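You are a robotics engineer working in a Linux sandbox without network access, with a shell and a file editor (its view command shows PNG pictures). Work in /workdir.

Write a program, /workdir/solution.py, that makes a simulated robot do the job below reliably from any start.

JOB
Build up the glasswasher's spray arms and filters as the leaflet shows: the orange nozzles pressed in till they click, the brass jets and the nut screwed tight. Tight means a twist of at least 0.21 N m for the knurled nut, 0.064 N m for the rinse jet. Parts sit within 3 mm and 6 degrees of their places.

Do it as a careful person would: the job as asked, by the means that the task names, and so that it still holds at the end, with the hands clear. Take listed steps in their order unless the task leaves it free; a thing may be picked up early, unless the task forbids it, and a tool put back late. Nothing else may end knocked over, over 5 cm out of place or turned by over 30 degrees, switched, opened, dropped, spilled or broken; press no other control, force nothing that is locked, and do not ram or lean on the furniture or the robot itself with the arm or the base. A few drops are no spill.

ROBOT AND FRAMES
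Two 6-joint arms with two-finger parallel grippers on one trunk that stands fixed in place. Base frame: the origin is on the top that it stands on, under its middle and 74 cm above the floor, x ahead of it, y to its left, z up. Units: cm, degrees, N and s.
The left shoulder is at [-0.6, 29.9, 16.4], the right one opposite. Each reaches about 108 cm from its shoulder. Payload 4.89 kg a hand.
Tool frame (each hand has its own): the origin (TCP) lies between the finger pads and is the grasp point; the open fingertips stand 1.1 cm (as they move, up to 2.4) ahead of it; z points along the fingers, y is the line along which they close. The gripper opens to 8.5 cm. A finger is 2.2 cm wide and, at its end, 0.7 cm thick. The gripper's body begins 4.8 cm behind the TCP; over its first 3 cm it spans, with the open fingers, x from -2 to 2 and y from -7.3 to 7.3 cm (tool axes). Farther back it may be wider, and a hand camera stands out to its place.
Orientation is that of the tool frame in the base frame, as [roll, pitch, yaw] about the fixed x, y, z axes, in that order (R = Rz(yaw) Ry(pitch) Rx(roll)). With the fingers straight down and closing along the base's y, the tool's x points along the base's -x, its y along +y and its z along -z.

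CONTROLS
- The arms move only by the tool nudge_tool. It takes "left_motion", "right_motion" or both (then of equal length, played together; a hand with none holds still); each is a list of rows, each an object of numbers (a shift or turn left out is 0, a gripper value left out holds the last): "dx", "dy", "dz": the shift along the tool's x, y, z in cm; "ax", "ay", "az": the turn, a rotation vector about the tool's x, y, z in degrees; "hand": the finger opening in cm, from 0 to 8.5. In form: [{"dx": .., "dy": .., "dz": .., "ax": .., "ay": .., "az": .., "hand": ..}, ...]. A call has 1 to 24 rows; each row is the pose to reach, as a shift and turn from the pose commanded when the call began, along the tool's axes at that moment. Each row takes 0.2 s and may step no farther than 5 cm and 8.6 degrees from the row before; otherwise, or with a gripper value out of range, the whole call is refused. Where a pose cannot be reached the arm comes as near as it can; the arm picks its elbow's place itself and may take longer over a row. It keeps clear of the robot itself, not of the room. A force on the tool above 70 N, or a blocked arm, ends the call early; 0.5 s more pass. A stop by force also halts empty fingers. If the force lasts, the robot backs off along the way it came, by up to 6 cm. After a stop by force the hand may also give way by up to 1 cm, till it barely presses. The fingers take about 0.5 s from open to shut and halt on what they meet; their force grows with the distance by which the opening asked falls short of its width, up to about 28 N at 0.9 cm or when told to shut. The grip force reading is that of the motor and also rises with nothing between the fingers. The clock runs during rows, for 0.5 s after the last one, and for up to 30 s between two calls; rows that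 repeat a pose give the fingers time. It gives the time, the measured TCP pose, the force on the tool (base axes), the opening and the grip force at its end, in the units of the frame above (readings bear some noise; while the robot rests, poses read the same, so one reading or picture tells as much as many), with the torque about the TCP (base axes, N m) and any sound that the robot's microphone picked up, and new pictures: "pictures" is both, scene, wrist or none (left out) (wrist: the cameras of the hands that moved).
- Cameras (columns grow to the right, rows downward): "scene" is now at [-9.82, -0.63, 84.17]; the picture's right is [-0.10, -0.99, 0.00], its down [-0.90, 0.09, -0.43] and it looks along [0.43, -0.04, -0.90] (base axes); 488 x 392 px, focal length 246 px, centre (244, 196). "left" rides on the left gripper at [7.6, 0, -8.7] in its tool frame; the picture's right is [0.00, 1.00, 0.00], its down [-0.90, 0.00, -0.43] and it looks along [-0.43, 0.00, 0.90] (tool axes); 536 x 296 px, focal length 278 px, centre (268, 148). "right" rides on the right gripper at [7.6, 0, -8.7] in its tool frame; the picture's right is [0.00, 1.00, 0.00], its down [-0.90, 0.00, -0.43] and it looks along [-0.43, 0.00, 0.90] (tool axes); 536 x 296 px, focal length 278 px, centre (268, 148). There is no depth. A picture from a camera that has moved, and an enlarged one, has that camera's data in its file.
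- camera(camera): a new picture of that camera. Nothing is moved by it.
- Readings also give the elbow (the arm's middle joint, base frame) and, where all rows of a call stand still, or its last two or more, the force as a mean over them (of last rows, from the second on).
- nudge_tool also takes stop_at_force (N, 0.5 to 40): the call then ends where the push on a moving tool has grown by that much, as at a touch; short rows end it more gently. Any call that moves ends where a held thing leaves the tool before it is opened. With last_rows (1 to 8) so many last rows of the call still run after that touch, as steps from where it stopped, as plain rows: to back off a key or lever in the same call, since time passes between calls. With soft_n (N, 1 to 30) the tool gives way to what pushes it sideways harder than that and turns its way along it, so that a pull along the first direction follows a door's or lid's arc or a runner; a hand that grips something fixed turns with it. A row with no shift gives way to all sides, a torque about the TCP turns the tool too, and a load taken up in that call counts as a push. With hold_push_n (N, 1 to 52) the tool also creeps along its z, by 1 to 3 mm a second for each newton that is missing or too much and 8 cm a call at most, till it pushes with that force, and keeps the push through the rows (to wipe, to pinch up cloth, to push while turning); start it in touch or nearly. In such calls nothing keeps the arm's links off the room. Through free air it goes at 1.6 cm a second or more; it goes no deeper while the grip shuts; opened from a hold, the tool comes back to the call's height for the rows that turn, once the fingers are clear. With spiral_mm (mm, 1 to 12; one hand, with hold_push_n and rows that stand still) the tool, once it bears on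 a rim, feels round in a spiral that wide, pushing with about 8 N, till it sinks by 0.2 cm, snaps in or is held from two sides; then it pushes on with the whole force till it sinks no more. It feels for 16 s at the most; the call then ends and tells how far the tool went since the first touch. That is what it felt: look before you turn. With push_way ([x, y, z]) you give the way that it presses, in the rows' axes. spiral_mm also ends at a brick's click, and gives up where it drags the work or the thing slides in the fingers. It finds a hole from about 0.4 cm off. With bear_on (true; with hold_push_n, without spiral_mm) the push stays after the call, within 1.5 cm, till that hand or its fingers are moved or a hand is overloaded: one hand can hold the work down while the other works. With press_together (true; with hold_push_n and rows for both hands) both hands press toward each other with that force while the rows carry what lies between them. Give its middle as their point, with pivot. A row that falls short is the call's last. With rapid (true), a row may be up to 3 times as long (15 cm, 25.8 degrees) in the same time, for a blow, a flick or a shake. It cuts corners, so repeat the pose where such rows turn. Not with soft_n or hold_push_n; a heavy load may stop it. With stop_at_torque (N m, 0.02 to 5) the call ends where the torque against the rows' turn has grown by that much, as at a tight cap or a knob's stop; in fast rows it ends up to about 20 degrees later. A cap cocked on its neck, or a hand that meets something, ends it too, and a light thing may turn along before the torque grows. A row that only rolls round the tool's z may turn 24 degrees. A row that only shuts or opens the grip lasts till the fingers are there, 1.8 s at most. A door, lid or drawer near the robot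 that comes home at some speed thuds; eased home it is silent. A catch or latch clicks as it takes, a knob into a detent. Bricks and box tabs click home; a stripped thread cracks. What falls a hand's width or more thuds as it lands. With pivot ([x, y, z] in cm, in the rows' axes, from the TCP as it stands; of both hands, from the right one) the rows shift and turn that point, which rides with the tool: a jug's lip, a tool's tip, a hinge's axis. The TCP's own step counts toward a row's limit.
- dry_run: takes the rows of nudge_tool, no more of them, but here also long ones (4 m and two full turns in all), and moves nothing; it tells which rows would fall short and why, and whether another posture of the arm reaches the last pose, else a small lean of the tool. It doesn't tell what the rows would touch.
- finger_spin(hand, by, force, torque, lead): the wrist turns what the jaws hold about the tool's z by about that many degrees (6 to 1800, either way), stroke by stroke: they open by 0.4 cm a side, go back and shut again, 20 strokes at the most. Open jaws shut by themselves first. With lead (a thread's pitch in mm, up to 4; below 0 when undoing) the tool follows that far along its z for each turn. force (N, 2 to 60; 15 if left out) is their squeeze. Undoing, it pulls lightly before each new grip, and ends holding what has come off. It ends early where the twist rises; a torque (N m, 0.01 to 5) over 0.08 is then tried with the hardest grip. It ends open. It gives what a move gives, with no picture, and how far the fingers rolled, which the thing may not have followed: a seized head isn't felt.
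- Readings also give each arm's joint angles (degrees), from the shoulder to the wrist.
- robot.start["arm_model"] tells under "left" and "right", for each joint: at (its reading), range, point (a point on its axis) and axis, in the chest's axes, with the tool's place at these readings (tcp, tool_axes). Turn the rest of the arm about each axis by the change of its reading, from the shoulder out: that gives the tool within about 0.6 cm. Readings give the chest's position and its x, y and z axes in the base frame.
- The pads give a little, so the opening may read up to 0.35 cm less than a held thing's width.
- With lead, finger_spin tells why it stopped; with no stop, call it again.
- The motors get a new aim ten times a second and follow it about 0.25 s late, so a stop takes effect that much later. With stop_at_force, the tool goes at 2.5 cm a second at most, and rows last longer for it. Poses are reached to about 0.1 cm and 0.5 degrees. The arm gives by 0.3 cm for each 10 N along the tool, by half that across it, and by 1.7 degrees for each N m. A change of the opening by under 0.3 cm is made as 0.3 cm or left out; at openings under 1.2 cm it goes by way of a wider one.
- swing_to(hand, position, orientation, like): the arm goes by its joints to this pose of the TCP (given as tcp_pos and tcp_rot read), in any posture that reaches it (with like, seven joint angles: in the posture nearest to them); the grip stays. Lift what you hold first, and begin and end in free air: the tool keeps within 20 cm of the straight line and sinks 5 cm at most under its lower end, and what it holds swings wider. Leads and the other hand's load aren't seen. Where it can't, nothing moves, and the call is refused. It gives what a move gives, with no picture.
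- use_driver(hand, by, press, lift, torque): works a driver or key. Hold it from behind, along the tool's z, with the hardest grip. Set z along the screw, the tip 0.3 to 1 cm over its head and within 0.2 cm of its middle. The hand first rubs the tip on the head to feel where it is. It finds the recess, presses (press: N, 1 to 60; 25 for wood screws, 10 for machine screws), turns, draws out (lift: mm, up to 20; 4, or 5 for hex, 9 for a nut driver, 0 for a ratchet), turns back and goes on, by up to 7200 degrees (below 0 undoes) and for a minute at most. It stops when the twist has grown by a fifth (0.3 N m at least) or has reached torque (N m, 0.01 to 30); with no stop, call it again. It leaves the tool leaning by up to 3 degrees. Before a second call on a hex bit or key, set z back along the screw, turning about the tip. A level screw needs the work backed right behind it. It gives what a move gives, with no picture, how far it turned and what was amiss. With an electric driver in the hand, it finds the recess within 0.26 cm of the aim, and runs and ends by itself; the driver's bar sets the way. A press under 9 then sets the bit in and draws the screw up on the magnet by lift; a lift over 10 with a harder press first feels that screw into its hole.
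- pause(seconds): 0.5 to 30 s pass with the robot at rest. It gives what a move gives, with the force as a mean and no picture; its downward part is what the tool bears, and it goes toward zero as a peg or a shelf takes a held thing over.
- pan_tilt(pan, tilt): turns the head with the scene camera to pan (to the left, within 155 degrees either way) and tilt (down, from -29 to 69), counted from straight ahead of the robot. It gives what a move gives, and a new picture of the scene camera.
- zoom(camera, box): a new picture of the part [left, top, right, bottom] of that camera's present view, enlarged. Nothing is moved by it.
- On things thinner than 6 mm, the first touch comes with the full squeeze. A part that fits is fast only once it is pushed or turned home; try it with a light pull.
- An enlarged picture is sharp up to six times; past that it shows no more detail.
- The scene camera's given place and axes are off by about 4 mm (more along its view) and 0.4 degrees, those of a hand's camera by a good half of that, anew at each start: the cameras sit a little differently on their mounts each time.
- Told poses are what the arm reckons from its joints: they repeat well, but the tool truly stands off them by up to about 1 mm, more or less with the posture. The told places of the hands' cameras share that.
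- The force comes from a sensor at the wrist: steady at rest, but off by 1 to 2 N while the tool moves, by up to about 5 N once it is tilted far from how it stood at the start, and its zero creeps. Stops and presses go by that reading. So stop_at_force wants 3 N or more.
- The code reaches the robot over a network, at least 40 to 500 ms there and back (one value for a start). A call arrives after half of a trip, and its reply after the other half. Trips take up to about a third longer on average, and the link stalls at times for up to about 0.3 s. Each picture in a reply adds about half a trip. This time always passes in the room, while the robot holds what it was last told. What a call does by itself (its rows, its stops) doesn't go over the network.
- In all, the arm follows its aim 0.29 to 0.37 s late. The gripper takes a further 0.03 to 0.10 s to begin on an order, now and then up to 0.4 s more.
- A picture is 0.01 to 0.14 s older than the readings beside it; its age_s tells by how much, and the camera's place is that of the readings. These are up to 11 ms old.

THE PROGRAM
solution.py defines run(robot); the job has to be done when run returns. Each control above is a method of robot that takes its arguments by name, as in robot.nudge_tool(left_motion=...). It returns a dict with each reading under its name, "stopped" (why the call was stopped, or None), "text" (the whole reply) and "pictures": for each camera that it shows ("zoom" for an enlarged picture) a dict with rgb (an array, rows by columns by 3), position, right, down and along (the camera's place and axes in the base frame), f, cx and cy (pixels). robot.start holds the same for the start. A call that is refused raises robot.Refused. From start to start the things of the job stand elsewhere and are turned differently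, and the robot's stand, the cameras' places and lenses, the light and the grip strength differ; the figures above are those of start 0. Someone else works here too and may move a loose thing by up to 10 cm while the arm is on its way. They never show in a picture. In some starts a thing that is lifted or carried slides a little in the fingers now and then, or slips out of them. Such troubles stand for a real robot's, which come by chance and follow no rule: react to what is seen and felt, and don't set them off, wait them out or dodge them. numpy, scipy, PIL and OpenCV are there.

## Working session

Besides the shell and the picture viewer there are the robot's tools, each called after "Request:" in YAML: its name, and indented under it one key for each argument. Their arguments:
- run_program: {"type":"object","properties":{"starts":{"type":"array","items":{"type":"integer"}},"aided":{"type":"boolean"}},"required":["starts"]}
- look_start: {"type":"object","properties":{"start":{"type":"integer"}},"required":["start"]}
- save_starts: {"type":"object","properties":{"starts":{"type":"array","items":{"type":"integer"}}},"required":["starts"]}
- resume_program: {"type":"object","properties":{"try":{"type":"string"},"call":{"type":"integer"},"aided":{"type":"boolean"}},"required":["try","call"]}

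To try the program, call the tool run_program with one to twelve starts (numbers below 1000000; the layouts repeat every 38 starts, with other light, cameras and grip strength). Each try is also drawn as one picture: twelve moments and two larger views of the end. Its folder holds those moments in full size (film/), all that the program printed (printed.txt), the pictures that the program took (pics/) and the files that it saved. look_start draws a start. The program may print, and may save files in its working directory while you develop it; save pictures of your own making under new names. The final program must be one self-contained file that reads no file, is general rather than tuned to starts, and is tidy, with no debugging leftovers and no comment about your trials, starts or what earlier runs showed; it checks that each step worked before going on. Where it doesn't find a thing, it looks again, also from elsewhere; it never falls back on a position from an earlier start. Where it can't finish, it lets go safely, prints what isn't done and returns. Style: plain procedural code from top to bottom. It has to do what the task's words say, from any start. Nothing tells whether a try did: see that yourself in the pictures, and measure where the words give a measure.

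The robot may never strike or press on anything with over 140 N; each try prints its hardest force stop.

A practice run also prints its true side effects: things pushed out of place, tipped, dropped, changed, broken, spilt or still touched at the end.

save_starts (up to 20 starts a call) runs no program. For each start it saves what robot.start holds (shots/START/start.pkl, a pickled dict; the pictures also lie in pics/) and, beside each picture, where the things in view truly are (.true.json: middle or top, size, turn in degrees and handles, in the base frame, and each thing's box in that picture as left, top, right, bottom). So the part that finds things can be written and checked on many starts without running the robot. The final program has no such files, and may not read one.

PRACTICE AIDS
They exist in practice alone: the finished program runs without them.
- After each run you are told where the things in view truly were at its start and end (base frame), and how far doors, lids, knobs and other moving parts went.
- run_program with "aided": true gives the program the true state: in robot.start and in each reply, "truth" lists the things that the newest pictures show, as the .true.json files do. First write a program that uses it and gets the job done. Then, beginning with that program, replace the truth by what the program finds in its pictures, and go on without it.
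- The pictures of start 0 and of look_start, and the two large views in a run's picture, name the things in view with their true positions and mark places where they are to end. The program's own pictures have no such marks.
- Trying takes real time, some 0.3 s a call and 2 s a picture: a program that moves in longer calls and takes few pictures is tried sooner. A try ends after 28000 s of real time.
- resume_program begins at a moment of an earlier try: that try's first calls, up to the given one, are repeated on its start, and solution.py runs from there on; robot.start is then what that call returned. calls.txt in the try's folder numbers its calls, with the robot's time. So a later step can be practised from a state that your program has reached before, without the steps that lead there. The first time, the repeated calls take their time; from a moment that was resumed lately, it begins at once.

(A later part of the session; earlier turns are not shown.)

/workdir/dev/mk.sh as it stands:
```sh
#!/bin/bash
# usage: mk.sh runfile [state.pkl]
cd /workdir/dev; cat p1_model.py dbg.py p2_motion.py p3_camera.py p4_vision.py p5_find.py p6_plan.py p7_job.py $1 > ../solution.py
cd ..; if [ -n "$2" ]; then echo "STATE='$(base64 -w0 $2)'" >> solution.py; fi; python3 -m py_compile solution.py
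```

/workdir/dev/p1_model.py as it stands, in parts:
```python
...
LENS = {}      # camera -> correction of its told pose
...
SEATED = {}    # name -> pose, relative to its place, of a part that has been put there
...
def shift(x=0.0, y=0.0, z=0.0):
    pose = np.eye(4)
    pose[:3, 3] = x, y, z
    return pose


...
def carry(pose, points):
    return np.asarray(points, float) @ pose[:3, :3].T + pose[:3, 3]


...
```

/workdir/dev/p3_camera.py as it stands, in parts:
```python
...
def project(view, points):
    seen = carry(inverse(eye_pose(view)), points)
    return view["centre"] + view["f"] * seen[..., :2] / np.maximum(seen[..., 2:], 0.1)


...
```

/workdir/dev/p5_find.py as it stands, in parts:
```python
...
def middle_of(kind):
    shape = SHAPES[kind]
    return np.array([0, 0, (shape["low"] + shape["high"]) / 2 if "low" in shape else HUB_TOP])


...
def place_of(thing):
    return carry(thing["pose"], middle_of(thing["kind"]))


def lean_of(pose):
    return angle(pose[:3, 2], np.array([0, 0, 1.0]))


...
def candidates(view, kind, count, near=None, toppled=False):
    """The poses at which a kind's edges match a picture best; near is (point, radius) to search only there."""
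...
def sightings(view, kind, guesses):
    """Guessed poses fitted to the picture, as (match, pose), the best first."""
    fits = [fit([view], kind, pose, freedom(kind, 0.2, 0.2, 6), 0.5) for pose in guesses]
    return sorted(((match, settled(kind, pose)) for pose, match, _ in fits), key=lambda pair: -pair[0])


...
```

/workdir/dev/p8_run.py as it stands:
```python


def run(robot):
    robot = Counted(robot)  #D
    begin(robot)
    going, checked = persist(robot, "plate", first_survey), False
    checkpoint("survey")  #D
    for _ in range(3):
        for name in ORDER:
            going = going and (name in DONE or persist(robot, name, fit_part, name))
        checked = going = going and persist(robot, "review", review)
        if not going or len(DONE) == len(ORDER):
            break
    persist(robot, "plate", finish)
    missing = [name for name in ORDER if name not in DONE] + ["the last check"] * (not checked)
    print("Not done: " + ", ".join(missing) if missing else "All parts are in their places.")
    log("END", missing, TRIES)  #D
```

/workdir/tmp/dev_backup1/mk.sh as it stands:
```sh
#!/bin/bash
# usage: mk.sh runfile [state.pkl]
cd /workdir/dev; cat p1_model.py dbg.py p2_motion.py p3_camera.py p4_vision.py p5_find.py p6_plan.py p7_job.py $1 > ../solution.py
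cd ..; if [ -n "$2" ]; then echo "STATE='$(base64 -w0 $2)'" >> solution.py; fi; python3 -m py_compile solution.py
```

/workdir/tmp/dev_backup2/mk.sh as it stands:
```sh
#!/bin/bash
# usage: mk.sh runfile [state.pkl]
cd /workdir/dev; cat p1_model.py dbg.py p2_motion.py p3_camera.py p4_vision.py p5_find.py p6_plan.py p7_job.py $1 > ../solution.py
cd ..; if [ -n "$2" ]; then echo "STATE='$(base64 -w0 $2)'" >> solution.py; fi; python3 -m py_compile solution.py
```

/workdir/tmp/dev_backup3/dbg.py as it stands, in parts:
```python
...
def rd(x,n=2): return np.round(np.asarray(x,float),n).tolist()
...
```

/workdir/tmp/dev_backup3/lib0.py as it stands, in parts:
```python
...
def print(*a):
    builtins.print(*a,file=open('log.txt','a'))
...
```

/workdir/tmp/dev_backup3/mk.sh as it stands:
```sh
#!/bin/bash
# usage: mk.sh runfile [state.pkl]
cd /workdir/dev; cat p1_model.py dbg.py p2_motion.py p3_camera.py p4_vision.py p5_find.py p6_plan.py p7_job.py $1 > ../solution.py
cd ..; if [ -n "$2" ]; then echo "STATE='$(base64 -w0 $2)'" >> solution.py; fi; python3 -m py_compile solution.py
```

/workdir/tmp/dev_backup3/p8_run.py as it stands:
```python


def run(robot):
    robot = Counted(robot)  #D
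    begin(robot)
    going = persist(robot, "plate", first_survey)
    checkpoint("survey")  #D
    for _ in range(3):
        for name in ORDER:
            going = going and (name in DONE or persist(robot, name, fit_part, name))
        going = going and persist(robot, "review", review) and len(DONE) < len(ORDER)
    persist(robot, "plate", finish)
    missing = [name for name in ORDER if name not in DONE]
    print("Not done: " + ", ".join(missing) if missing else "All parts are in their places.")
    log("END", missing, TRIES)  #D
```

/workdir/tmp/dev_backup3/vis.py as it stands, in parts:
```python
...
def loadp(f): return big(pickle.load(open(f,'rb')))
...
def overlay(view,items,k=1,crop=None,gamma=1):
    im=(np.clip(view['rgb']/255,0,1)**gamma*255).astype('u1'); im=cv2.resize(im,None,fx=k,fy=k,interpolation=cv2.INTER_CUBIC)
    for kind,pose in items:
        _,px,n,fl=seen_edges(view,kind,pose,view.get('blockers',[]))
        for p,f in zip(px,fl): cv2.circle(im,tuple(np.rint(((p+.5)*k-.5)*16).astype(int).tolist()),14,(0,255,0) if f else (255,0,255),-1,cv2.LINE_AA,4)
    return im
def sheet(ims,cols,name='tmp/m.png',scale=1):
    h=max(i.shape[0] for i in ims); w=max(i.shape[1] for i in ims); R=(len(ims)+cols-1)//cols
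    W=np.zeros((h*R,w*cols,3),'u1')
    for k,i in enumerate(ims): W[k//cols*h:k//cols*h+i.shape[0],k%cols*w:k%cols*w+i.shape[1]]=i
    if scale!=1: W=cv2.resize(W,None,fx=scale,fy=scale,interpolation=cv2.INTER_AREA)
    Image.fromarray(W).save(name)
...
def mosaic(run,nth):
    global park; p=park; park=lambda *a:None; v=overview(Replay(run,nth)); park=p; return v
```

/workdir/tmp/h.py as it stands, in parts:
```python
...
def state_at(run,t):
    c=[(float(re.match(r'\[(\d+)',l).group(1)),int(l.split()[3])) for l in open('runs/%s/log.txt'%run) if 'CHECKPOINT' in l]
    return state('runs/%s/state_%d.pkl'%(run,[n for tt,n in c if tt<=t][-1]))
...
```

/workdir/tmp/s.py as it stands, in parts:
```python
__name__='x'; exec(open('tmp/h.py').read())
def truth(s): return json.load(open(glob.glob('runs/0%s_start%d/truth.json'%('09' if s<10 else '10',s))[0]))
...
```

```bash
cd /workdir; dev/mk.sh p8_run.py
```

```text
(no output)
```

Request:
run_program:
  starts: [8,12,13,14,15,17,18,19]
  aided: true

```text
start 8: the program ran to its end; ended at 3584 s after 1269 calls; force stops 0; side effects: none; picture: runs/034_start8/film.png
truly, at the start (base frame, cm): sump plate middle [33.3, 1.0, 8.9], turned -90.0 degrees; filter cup middle [49.2, -30.3, 1.9], turned 58.0 degrees; overflow pipe middle [37.4, -16.5, 5.7], turned -62.0 degrees; bearing ring middle [32.3, -18.5, 1.7], turned -90.0 degrees; wash arm middle [26.4, 21.1, 2.4], turned 1.0 degrees; spacer sleeve middle [33.1, -40.4, 1.1], turned -147.0 degrees; rinse arm middle [26.8, 31.3, 2.2], turned -169.0 degrees; thrust washer middle [41.7, -31.8, 1.7], turned -179.0 degrees; spray arm leaflet middle [56.2, 1.2, 13.3], turned -91.0 degrees; blue parts board middle [30.5, 1.0, 1.4], turned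 -90.0 degrees
truly, at the end (base frame, cm): sump plate middle [33.3, 1.2, 8.9], turned -90.0 degrees; filter cup middle [28.2, 10.7, 4.9], turned 118.0 degrees; fine sieve middle [28.2, 10.7, 5.5], turned 54.0 degrees; overflow pipe middle [26.7, -10.3, 7.5], turned -77.0 degrees; bearing ring middle [33.3, 1.2, 7.1], turned -75.0 degrees; wash arm middle [33.3, 1.1, 8.8], turned -90.0 degrees; spacer sleeve middle [33.3, 1.2, 11.1], turned -132.0 degrees; rinse arm middle [33.3, 1.2, 13.2], turned 179.0 degrees; thrust washer middle [33.3, 1.2, 14.6], turned -135.0 degrees; knurled nut middle [33.3, 1.2, 16.1], turned -70.0 degrees; wash nozzle middle [33.3, -3.4, 9.5], turned -42.0 degrees; wash nozzle middle [33.3, 5.6, 9.5], turned 125.0 degrees; wash nozzle middle [33.3, -6.4, 9.6], turned 118.0 degrees; wash nozzle middle [33.4, 11.8, 9.5], turned -170.0 degrees; wash nozzle middle [33.3, 8.7, 9.5], turned -119.0 degrees; rinse jet middle [43.8, 1.0, 14.0], turned -79.0 degrees
truly, parts that move: pizza box inner wall turns from 90 (shut) to 0 (open) degrees: 0 at the start, 0 to 0 on the way, 0 at the end; pizza box wall top turns from 90 (shut) to 0 (open) degrees: 0 at the start, 0 to 0 on the way, 0 at the end
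knurled nut: the knurled nut won't go in
rinse jet 3: the rinse jet is not where it was
rinse jet 3: the fingers did not get round the rinse jet
rinse jet 3: the rinse jet is not where it was
rinse jet 3: the rinse jet is not where it was
All parts are in their places.

start 12: the program ran to its end; ended at 2522 s after 988 calls; force stops 0; side effects: none; picture: runs/034_start12/film.png
truly, at the start (base frame, cm): sump plate middle [33.3, 1.0, 8.9], turned -90.0 degrees; filter cup middle [30.4, -38.8, 1.9], turned -80.0 degrees; fine sieve middle [31.5, -26.5, 3.3], turned 41.0 degrees; overflow pipe middle [40.2, -19.3, 5.7], turned -176.0 degrees; bearing ring middle [50.3, -37.8, 0.5], turned -110.0 degrees; wash arm middle [30.5, 21.5, 2.4], turned 0.0 degrees; rinse arm middle [35.5, 32.0, 2.2], turned -22.0 degrees; thrust washer middle [50.0, -29.8, 0.5], turned -51.0 degrees; knurled nut middle [16.8, -24.0, 2.2], turned 173.0 degrees; spray arm leaflet middle [56.0, -0.8, 13.3], turned -90.0 degrees; blue parts board middle [30.5, 1.0, 1.4], turned -90.0 degrees
truly, at the end (base frame, cm): sump plate middle [33.2, 1.1, 8.9], turned -90.0 degrees; filter cup middle [28.1, 10.6, 4.9], turned -51.0 degrees; fine sieve middle [28.1, 10.6, 5.5], turned 101.0 degrees; overflow pipe middle [26.6, -10.4, 7.5], turned -161.0 degrees; bearing ring middle [33.2, 1.1, 7.1], turned -124.0 degrees; wash arm middle [33.3, 1.0, 8.8], turned -90.0 degrees; spacer sleeve middle [33.3, 1.1, 11.1], turned 155.0 degrees; rinse arm middle [33.2, 1.1, 13.2], turned -1.0 degrees; thrust washer middle [33.2, 1.1, 14.6], turned -21.0 degrees; knurled nut middle [33.2, 1.1, 16.1], turned -135.0 degrees; wash nozzle middle [33.3, 5.5, 9.5], turned -89.0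 degrees; wash nozzle middle [33.2, -6.6, 9.4], turned -110.0 degrees; wash nozzle middle [33.3, 8.6, 9.5], turned 1.0 degrees; wash nozzle middle [33.3, 11.7, 9.6], turned 62.0 degrees; wash nozzle middle [33.2, -3.5, 9.5], turned -116.0 degrees; rinse jet middle [27.4, 1.1, 14.0], turned 49.0 degrees
knurled nut: the knurled nut is not where it was
knurled nut: the knurled nut is not where it was
knurled nut: the knurled nut is not where it was
knurled nut: the knurled nut is not where it was
knurled nut: the knurled nut is not where it was
rinse jet 1: the rinse jet is not where it was
All parts are in their places.

start 13: the program ran to its end; ended at 2568 s after 978 calls; force stops 0; side effects: none; picture: runs/034_start13/film.png
truly, at the start (base frame, cm): sump plate middle [33.3, 1.0, 8.9], turned -90.0 degrees; filter cup middle [35.7, -22.6, 3.1], turned 81.0 degrees; fine sieve middle [26.7, -39.6, 2.1], turned 92.0 degrees; overflow pipe middle [39.5, -16.8, 5.7], turned -90.0 degrees; bearing ring middle [44.9, -24.0, 1.5], turned -98.0 degrees; wash arm middle [30.5, 21.5, 2.4], turned 0.0 degrees; spacer sleeve middle [39.8, -36.4, 1.7], turned 5.0 degrees; rinse arm middle [26.7, 32.9, 2.2], turned 1.0 degrees; thrust washer middle [52.5, -32.0, 0.5], turned 33.0 degrees; knurled nut middle [14.2, -11.0, 1.0], turned 141.0 degrees; spray arm leaflet middle [56.2, 6.9, 13.3], turned -89.0 degrees; blue parts board middle [30.5, 1.0, 1.4], turned -90.0 degrees
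truly, at the end (base frame, cm): sump plate middle [33.3, 1.1, 8.9], turned -90.0 degrees; filter cup middle [28.1, 10.5, 4.9], turned 110.0 degrees; fine sieve middle [28.1, 10.5, 5.5], turned 106.0 degrees; overflow pipe middle [26.7, -10.4, 7.5], turned -76.0 degrees; bearing ring middle [33.3, 1.0, 7.1], turned -73.0 degrees; wash arm middle [33.3, 1.1, 8.8], turned -90.0 degrees; spacer sleeve middle [33.3, 1.1, 11.1], turned 136.0 degrees; rinse arm middle [33.3, 1.0, 13.2], turned 180.0 degrees; thrust washer middle [33.2, 1.0, 14.6], turned 79.0 degrees; knurled nut middle [33.3, 1.1, 16.1], turned 21.0 degrees; wash nozzle middle [33.3, 11.8, 9.5], turned -64.0 degrees; wash nozzle middle [33.3, -3.4, 9.5], turned -8.0 degrees; wash nozzle middle [33.3, 8.7, 9.5], turned -8.0 degrees; wash nozzle middle [33.3, 5.6, 9.5], turned 169.0 degrees; rinse jet middle [27.5, 1.1, 14.0], turned -71.0 degrees; rinse jet middle [39.1, 1.0, 14.0], turned -46.0 degrees
spacer sleeve: the spacer sleeve has moved
All parts are in their places.

start 14: the program ran to its end; ended at 5538 s after 2352 calls; force stops 0; side effects: none; picture: runs/034_start14/film.png
truly, at the start (base frame, cm): sump plate middle [33.3, 6.0, 8.9], turned -90.0 degrees; filter cup middle [32.6, -27.5, 3.1], turned 42.0 degrees; fine sieve middle [34.0, -16.3, 3.3], turned -85.0 degrees; overflow pipe middle [39.5, -11.8, 5.7], turned -90.0 degrees; bearing ring middle [29.0, -37.2, 0.5], turned 93.0 degrees; wash arm middle [30.5, 26.5, 2.4], turned 0.0 degrees; spacer sleeve middle [38.0, -34.6, 1.1], turned 138.0 degrees; rinse arm middle [30.5, 34.0, 2.2], turned 0.0 degrees; thrust washer middle [47.0, -23.1, 0.5], turned -160.0 degrees; knurled nut middle [15.1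, -22.9, 1.2], turned -163.0 degrees; spray arm leaflet middle [56.0, 3.7, 13.3], turned -89.0 degrees; blue parts board middle [30.5, 6.0, 1.4], turned -90.0 degrees
truly, at the end (base frame, cm): sump plate middle [33.3, 6.0, 8.9], turned -90.0 degrees; filter cup middle [28.2, 15.5, 4.9], turned 71.0 degrees; fine sieve middle [28.2, 15.5, 5.5], turned -40.0 degrees; overflow pipe middle [26.7, -5.5, 7.5], turned -89.0 degrees; bearing ring middle [33.3, 6.0, 7.1], turned 152.0 degrees; wash arm middle [33.3, 6.0, 8.8], turned -91.0 degrees; spacer sleeve middle [38.0, -34.6, 1.1], turned 138.0 degrees; rinse arm middle [30.5, 34.0, 2.2], turned 0.0 degrees; thrust washer middle [47.0, -23.1, 0.5], turned -160.0 degrees; knurled nut middle [15.1, -22.9, 1.2], turned -162.0 degrees; wash nozzle middle [-2.0, 19.8, 0.8], turned -2.0 degrees; wash nozzle middle [33.3, 1.5, 9.5], turned 90.0 degrees; wash nozzle middle [33.4, 10.5, 9.5], turned -70.0 degrees; wash nozzle middle [33.2, -4.7, 9.5], turned -169.0 degrees; wash nozzle middle [33.2, -1.6, 9.5], turned 140.0 degrees; wash nozzle middle [33.4, 13.6, 9.5], turned -165.0 degrees
truly, parts that move: pizza box inner wall turns from 90 (shut) to 0 (open) degrees: 0 at the start, 0 to 0 on the way, 0 at the end; pizza box left front ear turns from 90 (shut) to 0 (open) degrees: -0 at the start, -0 to -0 on the way, -0 at the end
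wash nozzle 1: the wash nozzle slipped from the fingers
wash nozzle 1: the wash nozzle slipped from the fingers
wash nozzle 6: the wash nozzle is not where it was
wash nozzle 6: the wash nozzle is nowhere to be seen
wash nozzle 6: the wash nozzle is nowhere to be seen
wash nozzle 6: the wash nozzle is nowhere to be seen
wash nozzle 6: the wash nozzle is nowhere to be seen
wash nozzle 6: the wash nozzle is nowhere to be seen
wash nozzle 6: the wash nozzle is not where it was
wash nozzle 6: the wash nozzle is nowhere to be seen
wash nozzle 6: the wash nozzle is nowhere to be seen
wash nozzle 6: the wash nozzle is nowhere to be seen
wash nozzle 6: the wash nozzle is nowhere to be seen
wash nozzle 6: the wash nozzle is nowhere to be seen
Not done: wash nozzle 6, spacer sleeve, rinse arm, thrust washer, knurled nut, rinse jet 1, rinse jet 2, rinse jet 3, rinse jet 4, the last check

start 15: the program ran to its end; ended at 2475 s after 936 calls; force stops 0; side effects: none; picture: runs/034_start15/film.png
truly, at the start (base frame, cm): sump plate middle [33.3, 1.0, 8.9], turned -90.0 degrees; filter cup middle [39.0, -25.1, 3.1], turned 98.0 degrees; fine sieve middle [28.8, -38.5, 2.1], turned -12.0 degrees; overflow pipe middle [39.5, -16.8, 5.7], turned -90.0 degrees; bearing ring middle [32.3, -18.5, 1.7], turned -90.0 degrees; wash arm middle [30.5, 21.5, 2.4], turned 0.0 degrees; spacer sleeve middle [46.7, -25.5, 1.1], turned -39.0 degrees; rinse arm middle [31.7, 30.5, 2.2], turned 21.0 degrees; knurled nut middle [22.1, -25.2, 2.2], turned -164.0 degrees; spray arm leaflet middle [56.4, 1.0, 13.3], turned -90.0 degrees; blue parts board middle [30.5, 1.0, 1.4], turned -90.0 degrees
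truly, at the end (base frame, cm): sump plate middle [33.2, 1.0, 8.9], turned -90.0 degrees; filter cup middle [28.0, 10.6, 4.9], turned 128.0 degrees; fine sieve middle [28.0, 10.6, 5.5], turned 3.0 degrees; overflow pipe middle [26.6, -10.4, 7.5], turned -104.0 degrees; bearing ring middle [33.2, 1.0, 7.1], turned -76.0 degrees; wash arm middle [33.2, 1.1, 8.8], turned -89.0 degrees; spacer sleeve middle [33.2, 1.1, 11.1], turned 4.0 degrees; rinse arm middle [33.2, 1.0, 13.2], turned -1.0 degrees; thrust washer middle [33.2, 1.1, 14.6], turned -149.0 degrees; knurled nut middle [33.2, 1.0, 16.1], turned 131.0 degrees; wash nozzle middle [33.3, -6.5, 9.4], turned -116.0 degrees; wash nozzle middle [33.1, 11.7, 9.4], turned 46.0 degrees; wash nozzle middle [33.2, -3.4, 9.5], turned 138.0 degrees; wash nozzle middle [33.1, 8.6, 9.5], turned 23.0 degrees; wash nozzle middle [33.2, 5.6, 9.5], turned 87.0 degrees; rinse jet middle [22.7, 1.2, 14.0], turned 95.0 degrees
All parts are in their places.

start 17: the program ran to its end; ended at 2726 s after 992 calls; force stops 0; side effects: none; picture: runs/034_start17/film.png
truly, at the start (base frame, cm): sump plate middle [33.3, 6.0, 8.9], turned -90.0 degrees; filter cup middle [44.0, -31.5, 2.6], turned -130.0 degrees; fine sieve middle [28.4, -12.8, 3.3], turned 85.0 degrees; overflow pipe middle [39.5, -11.8, 5.7], turned -90.0 degrees; wash arm middle [30.5, 26.5, 2.4], turned 0.0 degrees; spacer sleeve middle [25.9, -31.1, 1.8], turned -44.0 degrees; rinse arm middle [30.5, 34.0, 2.2], turned 0.0 degrees; thrust washer middle [45.4, -23.6, 1.2], turned -166.0 degrees; knurled nut middle [11.1, -21.1, 1.0], turned 32.0 degrees; spray arm leaflet middle [56.4, 6.0, 13.3], turned -90.0 degrees; blue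 parts board middle [30.5, 6.0, 1.4], turned -90.0 degrees
truly, at the end (base frame, cm): sump plate middle [33.2, 6.1, 8.9], turned -90.0 degrees; filter cup middle [28.1, 15.5, 4.9], turned 24.0 degrees; fine sieve middle [28.1, 15.5, 5.5], turned 145.0 degrees; overflow pipe middle [26.6, -5.4, 7.5], turned -89.0 degrees; bearing ring middle [33.3, 6.1, 7.1], turned 42.0 degrees; wash arm middle [33.2, 6.1, 8.8], turned -90.0 degrees; spacer sleeve middle [33.2, 6.1, 11.1], turned 12.0 degrees; rinse arm middle [33.2, 6.1, 13.2], turned 0.0 degrees; thrust washer middle [33.2, 6.1, 14.6], turned -123.0 degrees; knurled nut middle [33.2, 6.1, 16.1], turned 39.0 degrees; wash nozzle middle [33.2, -4.6, 9.4], turned -11.0 degrees; wash nozzle middle [33.2, -1.5, 9.5], turned 11.0 degrees; wash nozzle middle [33.2, 1.6, 9.4], turned -14.0 degrees; wash nozzle middle [33.3, 16.8, 9.5], turned -179.0 degrees; wash nozzle middle [33.2, 10.6, 9.5], turned -18.0 degrees; wash nozzle middle [33.2, 13.7, 9.4], turned 1.0 degrees
wash nozzle 1: the rinse jet is not where it was
rinse jet 3: the rinse jet slipped from the fingers
rinse jet 4: the rinse jet is not where it was
All parts are in their places.

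start 18: the program ran to its end; ended at 2594 s after 882 calls; force stops 0; side effects: none; picture: runs/034_start18/film.png
truly, at the start (base frame, cm): sump plate middle [33.3, 1.0, 8.9], turned -90.0 degrees; fine sieve middle [24.2, -37.2, 2.6], turned -44.0 degrees; overflow pipe middle [39.5, -16.8, 5.7], turned -90.0 degrees; bearing ring middle [33.2, -21.6, 1.7], turned 108.0 degrees; wash arm middle [30.5, 21.5, 2.4], turned 0.0 degrees; spacer sleeve middle [39.9, -39.7, 1.1], turned 82.0 degrees; rinse arm middle [40.9, 26.4, 2.2], turned -178.0 degrees; knurled nut middle [15.3, -24.0, 1.2], turned -141.0 degrees; spray arm leaflet middle [56.4, 1.0, 13.3], turned -90.0 degrees; blue parts board middle [30.5, 1.0, 1.4], turned -90.0 degrees
truly, at the end (base frame, cm): sump plate middle [33.3, 1.1, 8.9], turned -90.0 degrees; filter cup middle [28.1, 10.6, 4.9], turned -109.0 degrees; fine sieve middle [28.1, 10.6, 5.5], turned 73.0 degrees; overflow pipe middle [26.7, -10.5, 7.5], turned -76.0 degrees; bearing ring middle [33.3, 1.0, 7.1], turned 138.0 degrees; wash arm middle [33.3, 1.0, 8.8], turned -90.0 degrees; spacer sleeve middle [33.3, 1.1, 11.1], turned 97.0 degrees; rinse arm middle [33.3, 1.1, 13.2], turned 180.0 degrees; thrust washer middle [33.3, 1.1, 14.6], turned -87.0 degrees; knurled nut middle [33.3, 1.1, 16.1], turned -152.0 degrees; wash nozzle middle [33.3, -3.5, 9.5], turned -35.0 degrees; wash nozzle middle [33.3, 5.5, 9.5], turned -121.0 degrees; wash nozzle middle [33.3, 11.7, 9.4], turned -34.0 degrees; wash nozzle middle [33.3, -6.6, 9.5], turned 13.0 degrees; wash nozzle middle [33.3, 8.6, 9.5], turned -35.0 degrees; rinse jet middle [39.1, 1.1, 14.0], turned 67.0 degrees
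All parts are in their places.

start 19: the program ran to its end; ended at 2412 s after 931 calls; force stops 0; side effects: none; picture: runs/034_start19/film.png
truly, at the start (base frame, cm): sump plate middle [33.3, 1.0, 8.9], turned -90.0 degrees; filter cup middle [47.3, -32.2, 1.9], turned 143.0 degrees; fine sieve middle [46.4, -25.6, 2.7], turned 2.0 degrees; overflow pipe middle [43.1, -17.4, 5.7], turned -174.0 degrees; bearing ring middle [30.8, -28.1, 1.7], turned -149.0 degrees; wash arm middle [30.5, 21.5, 2.4], turned 0.0 degrees; spacer sleeve middle [35.6, -39.0, 1.1], turned -162.0 degrees; rinse arm middle [35.4, 29.7, 2.2], turned -13.0 degrees; knurled nut middle [22.9, -34.6, 2.2], turned 178.0 degrees; spray arm leaflet middle [56.4, 1.0, 13.3], turned -90.0 degrees; blue parts board middle [30.5, 1.0, 1.4], turned -90.0 degrees; socket block leaflet middle [32.9, -83.5, -7.7], turned -90.0 degrees
truly, at the end (base frame, cm): sump plate middle [33.2, 1.1, 8.9], turned -90.0 degrees; filter cup middle [28.1, 10.6, 4.9], turned 159.0 degrees; fine sieve middle [28.1, 10.6, 5.5], turned 92.0 degrees; overflow pipe middle [26.7, -10.4, 7.5], turned -159.0 degrees; bearing ring middle [33.3, 1.1, 7.1], turned -104.0 degrees; wash arm middle [33.2, 1.1, 8.8], turned -90.0 degrees; spacer sleeve middle [33.2, 1.1, 11.1], turned -147.0 degrees; rinse arm middle [33.2, 1.1, 13.2], turned 0.0 degrees; thrust washer middle [33.2, 1.1, 14.6], turned 33.0 degrees; knurled nut middle [33.2, 1.1, 16.1], turned -160.0 degrees; wash nozzle middle [33.2, 5.6, 9.5], turned -103.0 degrees; wash nozzle middle [33.1, 11.8, 9.4], turned -175.0 degrees; wash nozzle middle [33.2, 8.7, 9.5], turned 64.0 degrees; wash nozzle middle [33.3, -6.5, 9.5],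 turned 140.0 degrees; wash nozzle middle [33.2, -3.4, 9.5], turned -22.0 degrees; rinse jet middle [22.7, 1.1, 14.0], turned 9.0 degrees
wash arm: the wash arm has moved
wash nozzle 5: the wash nozzle slipped from the fingers
All parts are in their places.
```

```bash
cd /workdir; for s in 14 17 19; do echo "--- $s"; grep -vE "hardest press|line up|resync|survey plate" runs/034_start$s/log.txt | grep -B3 -A2 "slipped" | sed -E "s/survey \{.*/survey/" | cut -c1-210; done; echo --- 12;  grep -vE "hardest press|line up|resync|survey plate" runs/034_start12/log.txt | grep -B1 -A2 "SETBACK" | cut -c1-120
```

```text
--- 14
[505] PLAN wash nozzle 1 right final lean 0.0 slant 0.0 0.0 spare 1.2 cost 1.16
[508] again [0.01, -0.01, 0.0, 0.01, -0.08, -0.0] 0.93
[517]    send right 10 None {} | stopped in row 3 (right hand): the held thing left the tool; the commanded pose is now the ['stopped in row 3 (right hand): the held thing left the tool; the commanded pose is n
[517] SETBACK wash nozzle 1 the wash nozzle slipped from the fingers
[525] survey
[554] located wash nozzle 1 [16.97, 10.48, 1.99] 90.0 0.96
--
[602] PLAN wash nozzle 1 right [28.5, -25.5, 2.09] lean 0.0 slant 30.0 60.0 spare 1.2 cost 5.21
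[615] again [-0.0, -0.05, -0.01, -0.04, 0.04, 0.0] 0.93
[625]    send right 22 None {} | stopped in row 6 (right hand): the held thing left the tool; the commanded pose is now the ['heard: thud', 'stopped in row 6 (right hand): the held thing left the tool; the comm
[625] SETBACK wash nozzle 1 the wash nozzle slipped from the fingers
[630] survey
[649] located wash nozzle 1 [42.03, -18.22, 1.99] 90.0 0.91
--- 17
[2084] PLAN rinse jet 3 right final lean 0.0 slant 0.0 0.0 spare 1.2 cost 2.26
[2094] again [-0.01, -0.0, 0.0, -0.02, 0.03, -0.0] 0.85
[2105]    send right 10 None {} | stopped in row 4 (right hand): the held thing left the tool; the commanded pose is now the ['stopped in row 4 (right hand): the held thing left the tool; the commanded pose is 
[2105] SETBACK rinse jet 3 the rinse jet slipped from the fingers
[2113] survey
[2131] located rinse jet 3 [17.93, 10.31, 2.14] 0.0 0.89
--- 19
[982] PLAN wash nozzle 5 right [18.0, 28.5, 2.1] lean 0.0 slant 30.0 60.0 spare 1.2 cost 4.62
[987] again [-0.0, -0.04, 0.03, -0.07, 0.06, 0.0] 0.93
[999]    send right 21 None {} | stopped in row 15 (right hand): the held thing left the tool; the commanded pose is now th ['stopped in row 15 (right hand): the held thing left the tool; the commanded pose is 
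[999] SETBACK wash nozzle 5 the wash nozzle slipped from the fingers
[1008] survey
[1028] located wash nozzle 5 [13.8, -8.08, 0.8] 90.0 0.94
--- 12
[1376] located knurled nut [23.3, 2.14, 4.48] 72.01 0.27
[1376] SETBACK knurled nut the knurled nut is not where it was
[1384] survey {'knurled nut': [29.7, -1.1, 6.1, 0.57], 'rinse jet 1': [12.0, -24.6, 1.0, 0.98], 'rinse jet 2': [11.3, -5
[1402] located knurled nut [31.32, -1.25, 6.14] 90.0 0.3
[1402] SETBACK knurled nut the knurled nut is not where it was
[1411] survey {'knurled nut': None, 'rinse jet 1': [11.3, -5.9, 1.0, 0.97], 'rinse jet 2': [12.0, -24.6, 1.0, 0.97], 'ri
[1435] located knurled nut [18.1, -1.57, 2.14] 167.33 0.16
[1435] SETBACK knurled nut the knurled nut is not where it was
[1444] survey {'knurled nut': None, 'rinse jet 1': [12.0, -24.6, 1.0, 0.97], 'rinse jet 2': [11.3, -5.9, 1.0, 0.97], 'ri
[1474] located knurled nut [9.65, -9.03, 2.16] 94.27 0.15
[1474] SETBACK knurled nut the knurled nut is not where it was
[1482] survey {'knurled nut': None, 'rinse jet 1': [12.0, -24.6, 1.0, 0.97], 'rinse jet 2': [11.3, -5.9, 1.0, 0.97], 'ri
[1502] located knurled nut [19.61, -3.02, 5.54] 41.3 0.34
[1502] SETBACK knurled nut the knurled nut is not where it was
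[1512] survey {'knurled nut': [16.9, -24.2, 2.1, 0.75], 'rinse jet 1': [12.0, -24.6, 1.0, 0.97], 'rinse jet 2': [11.3, -
[1534] located knurled nut [16.87, -24.0, 2.14] 0.0 0.84
--
[1758] located rinse jet 1 [12.09, -24.61, 0.95] 0.0 0.11
[1758] SETBACK rinse jet 1 the rinse jet is not where it was
[1770] survey {'rinse jet 1': [20.6, -33.6, 2.1, 0.95], 'rinse jet 2': [11.3, -5.9, 1.0, 0.97], 'rinse jet 3': [10.1, -1
[1787] located rinse jet 1 [20.68, -33.59, 2.14] 0.0 0.91
```

```bash
cd /workdir; grep -vE "hardest press|resync|survey plate" runs/034_start8/log.txt | awk '/CHECKPOINT.*thrust/{p=1} /CHECKPOINT.*knurled/{p=0} p' | cut -c1-130 | grep -vE "refit plate.*0\.[789]" | head -50; grep -vE "hardest press|line up|resync|survey plate" runs/034_start8/log.txt | grep -B2 -A2 "SETBACK rinse" | cut -c1-150
```

```text
[1616] == CHECKPOINT 632 thrust washer
[1633] located knurled nut [25.79, -33.41, 2.14] 0.0 0.89
[1633] PLAN knurled nut left final lean 0.0 slant 0.0 0.0 spare 1.2 cost 0.49
[1641] again [-0.0, -0.04, -0.0, 0.04, 0.0, -0.01] 0.87
[1654] hold [0.11, 0.01, 0.04, 0.02, 0.21, 0.0] 0.87
[1664]   line up [-0.012, 0.019]
[1668]   at [-0.001, -0.032, 0.757] [-0.2, -0.5, -1.3]
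[1671]   thread taken False 0.6 [0.3, 0.4, -1.0]
[1676] hold [-0.07, 0.04, -0.02, -0.05, -0.22, -0.0] 0.91
[1683]   line up [0.017, 0.008]
[1686]   at [0.023, -0.059, 1.103] [1.5, -0.5, -1.4]
[1690]   thread taken False 0.68 [-1.2, 0.0, -0.6]
[1694] hold [0.02, 0.0, 0.01, 0.11, 0.13, 0.0] 0.9
[1704]   line up [0.005, -0.007]
[1707]   at [-0.018, 0.047, 1.23] [-0.8, 1.5, -0.2]
[1710]   thread taken False 0.6 [0.5, 0.8, -1.0]
[1715] hold [0.01, -0.03, -0.01, 0.03, -0.06, 0.0] 0.9
[1725]   line up [0.009, 0.013]
[1728]   at [-0.077, -0.068, 1.155] [-1.3, -0.9, -1.5]
[1732]   thread taken False 0.61 [-0.1, -0.4, -1.6]
[1736] hold [-0.01, 0.02, 0.0, -0.05, -0.05, -0.0] 0.9
[1745]   line up [0.011, -0.016]
[1748]   at [0.013, 0.03, 1.185] [0.1, 0.3, -0.4]
[1752]   thread taken False 0.63 [-0.2, 0.2, -0.6]
[1756] hold [0.02, 0.01, 0.01, -0.05, -0.17, -0.0] 0.91
[1765]   line up [0.014, 0.011]
[1768]   at [-0.047, -0.024, 1.232] [-0.9, 0.8, -0.3]
[1772]   thread taken False 0.58 [-0.3, 0.2, -0.3]
[1774] SETBACK knurled nut the knurled nut won't go in
[1781] hold [0.02, -0.03, 0.0, 0.02, 0.13, 0.0] 0.91
[1790] set down 0.03
[1804] survey {'knurled nut': [28.8, -31.8, 2.1, 0.97], 'rinse jet 1': [13.3, -19.7, 1.0, 0.93], 'rinse jet 2': [14.7, -8.3, 1.0, 
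[1828] located knurled nut [28.45, -31.56, 2.14] 0.0 0.86
[1828] PLAN knurled nut left final lean 0.0 slant 0.0 0.0 spare 1.2 cost 0.86
[1842] again [0.02, 0.04, -0.0, 0.0, -0.0, -0.0] 0.85
[1855] hold [0.11, 0.03, -0.0, 0.23, -0.14, -0.0] 0.89
[1865]   line up [0.017, -0.005]
[1870]   at [-0.006, 0.01, 0.706] [0.3, -0.2, 0.1]
[1872]   thread taken True 0.01 [0.9, 0.4, -0.8]
[1877] in place? knurled nut [-0.01, 0.02, -0.0, 0.22, 0.18, 0.0] 0.88
[1882] again [-0.01, 0.02, -0.0, 0.05, -0.0, -0.01] 0.87
[1888]     finger_spin {'hand': 'left', 'by': 1800.0, 'lead': 1.25, 'torque': 0.3} ['fingers rolled: 1030.0', 'strokes: 7']
[1954]   spun [-0.08, 0.04, 0.46] -149.5 [0.8, 0.0, 0.1]
[1954]     finger_spin {'hand': 'left', 'by': 1685.0381361280097, 'lead': 1.25, 'torque': 0.3} ['fingers rolled: 900.0', 'strokes:
[2021]   spun [-0.14, 0.06, 0.17] -149.2 [0.6, 0.3, -0.8]
[2021]     finger_spin {'hand': 'left', 'by': 849.8381361280121, 'lead': 1.25, 'torque': 0.3} ['fingers rolled: 263.0', 'strokes: 
[2058]   spun [-0.07, 0.11, 0.04] -62.8 [1.2, 0.0, -1.0]
[2065]   twist 3.0 0.25 rest 0.0
[2375] == CHECKPOINT 842 rinse jet 2
[2392] located rinse jet 3 [21.75, -27.62, 1.75] 10.24 0.39
[2392] SETBACK rinse jet 3 the rinse jet is not where it was
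[2402] survey {'rinse jet 3': [15.3, -30.7, 0.9, 0.83], 'rinse jet 4': None}
[2422] located rinse jet 3 [15.25, -30.54, 0.87] 90.0 0.84
--
[2431] again [-0.0, 0.02, 0.03, -0.49, 0.01, 0.0] 0.85
[2436]   short by [0.01, -0.04, -0.85, 0.07, 0.09, -0.1] [1.5, 2.1, 2.2]
[2436] SETBACK rinse jet 3 the fingers did not get round the rinse jet
[2448] survey {'rinse jet 3': [15.3, -30.7, 0.9, 0.85], 'rinse jet 4': None}
[2468] located rinse jet 3 [15.24, -30.55, 0.87] 90.0 0.88
--
[2550] set down -0.01
[2572] located rinse jet 3 [30.08, 33.06, 2.14] 0.0 0.08
[2572] SETBACK rinse jet 3 the rinse jet is not where it was
[2585] survey {'rinse jet 3': [35.4, 28.9, 2.1, 0.82], 'rinse jet 4': None}
[2604] located rinse jet 3 [35.02, 28.78, 2.1] 100.07 0.38
[2604] SETBACK rinse jet 3 the rinse jet is not where it was
[2616] survey {'rinse jet 3': None, 'rinse jet 4': None}
[2707] located rinse jet 3 [21.67, -27.45, 2.06] 90.0 0.9
```

```bash
cd /workdir; cat > tmp/a.py <<'EOF'
__name__='x'; exec(open('tmp/h.py').read())
ims=[]
for f in ('runs/034_start8/loc_2392.pkl','runs/034_start8/loc_2604.pkl')+tuple(sorted(glob.glob('runs/034_start17/loc_*'))):
    f=f if os.path.exists(f) else f.replace('2392','2391').replace('2604','2603')
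    F=loadp(f); LENS.update(F['lens']); w=F['world'][F['name']]; print(f,rd(place_of(w)),rd(lean_of(w['pose'])))
    ims+= [cv2.resize(overlay(v,[(w['kind'],w['pose'])],gamma=.7),None,fx=.6,fy=.6,interpolation=cv2.INTER_AREA) for v in F['views']]
state_at('034_start12',1380); v=mosaic('034_start12',0); p=project(v,[(16.8,-24,2.2)])[0].astype(int); im=overlay(v,[],gamma=.6)[p[1]-44:p[1]+44,p[0]-80:p[0]+80]; ims.append(cv2.resize(im,None,fx=2,fy=2,interpolation=cv2.INTER_CUBIC))
SEATED.clear(); k='knurled nut'; P=shift(16.8,-24,1.2)
print([(rd(m),rd(carry(p,middle_of(k)),1)) for m,p in sightings(v,k,[P]*3)]); print([(rd(m),rd(carry(p,middle_of(k)),1),round(lean_of(p))) for m,p in sightings(v,k,candidates(v,k,12))])
sheet(ims,4)
EOF
python3 tmp/a.py; grep -B1 "thread taken" -h runs/03[034]_start*/log.txt | grep -vE "^--" | paste - - | sed -E 's/\[[0-9]+\]//g' | awk '{print $4, $10}' | tr -d ']' | sort -k2,2 -k1,1n | awk '{printf "%s%s ",$1,substr($2,1,1)}'
```

```text
runs/034_start8/loc_2391.pkl [21.83, -27.79, 2.06] 90.0
runs/034_start8/loc_2604.pkl [35.41, 28.89, 2.06] 90.0
runs/034_start17/loc_0432.pkl [15.01, -9.46, 0.79] 95.54
runs/034_start17/loc_2357.pkl [17.77, 10.0, 16.74] 0.22
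[(0.92, [16.8, -24.0, 2.1]), (0.92, [16.8, -24.0, 2.1]), (0.91, [16.8, -24.0, 2.1])]
[(0.92, [16.8, -24.0, 2.1], 0), (0.87, [49.4, -29.5, 0.9], 7), (0.79, [22.6, -39.8, 1.2], 55), (0.75, [30.3, 1.1, 5.9], 59), (0.71, [47.3, -36.6, 1.2], 52), (0.71, [21.7, -38.9, 1.6], 39), (0.71, [21.8, -38.8, 1.3], 28), (0.68, [21.7, -38.7, 1.2], 21), (0.66, [31.7, -39.6, 1.3], 24), (0.65, [49.1, -29.2, 1.4], 49), (0.65, [49.1, -29.4, 1.5], 42), (0.6, [32.2, -39.2, 1.5], 43)]
0.27F 0.278F 0.296F 0.327F 0.339F 0.352F 0.361F 0.368F 0.368F 0.369F 0.375F 0.393F 0.406F 0.434F 0.46F 0.757F 1.103F 1.155F 1.185F 1.23F 1.232F 0.244T 0.261T 0.263T 0.264T 0.267T 0.278T 0.286T 0.286T 0.29T 0.297T 0.299T 0.299T 0.302T 0.303T 0.304T 0.308T 0.309T 0.312T 0.312T 0.313T 0.314T 0.315T 0.318T 0.318T 0.319T 0.32T 0.32T 0.32T 0.321T 0.324T 0.325T 0.325T 0.329T 0.329T 0.329T 0.332T 0.334T 0.34T 0.342T 0.344T 0.345T 0.347T 0.348T 0.348T 0.349T 0.351T 0.351T 0.352T 0.354T 0.356T 0.356T 0.36T 0.362T 0.362T 0.363T 0.365T 0.367T 0.368T 0.368T 0.368T 0.369T 0.372T 0.375T 0.375T 0.377T 0.38T 0.382T 0.383T 0.391T 0.393T 0.398T 0.419T 0.458T 0.551T 0.671T 0.676T 0.687T 0.706T 0.707T 0.716T 0.718T 0.721T 0.722T 0.725T 0.731T 0.731T 0.735T 0.737T 0.739T 0.747T 0.749T 0.766T 0.819T Noner Noner Noner Noner Noner Noner 
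```

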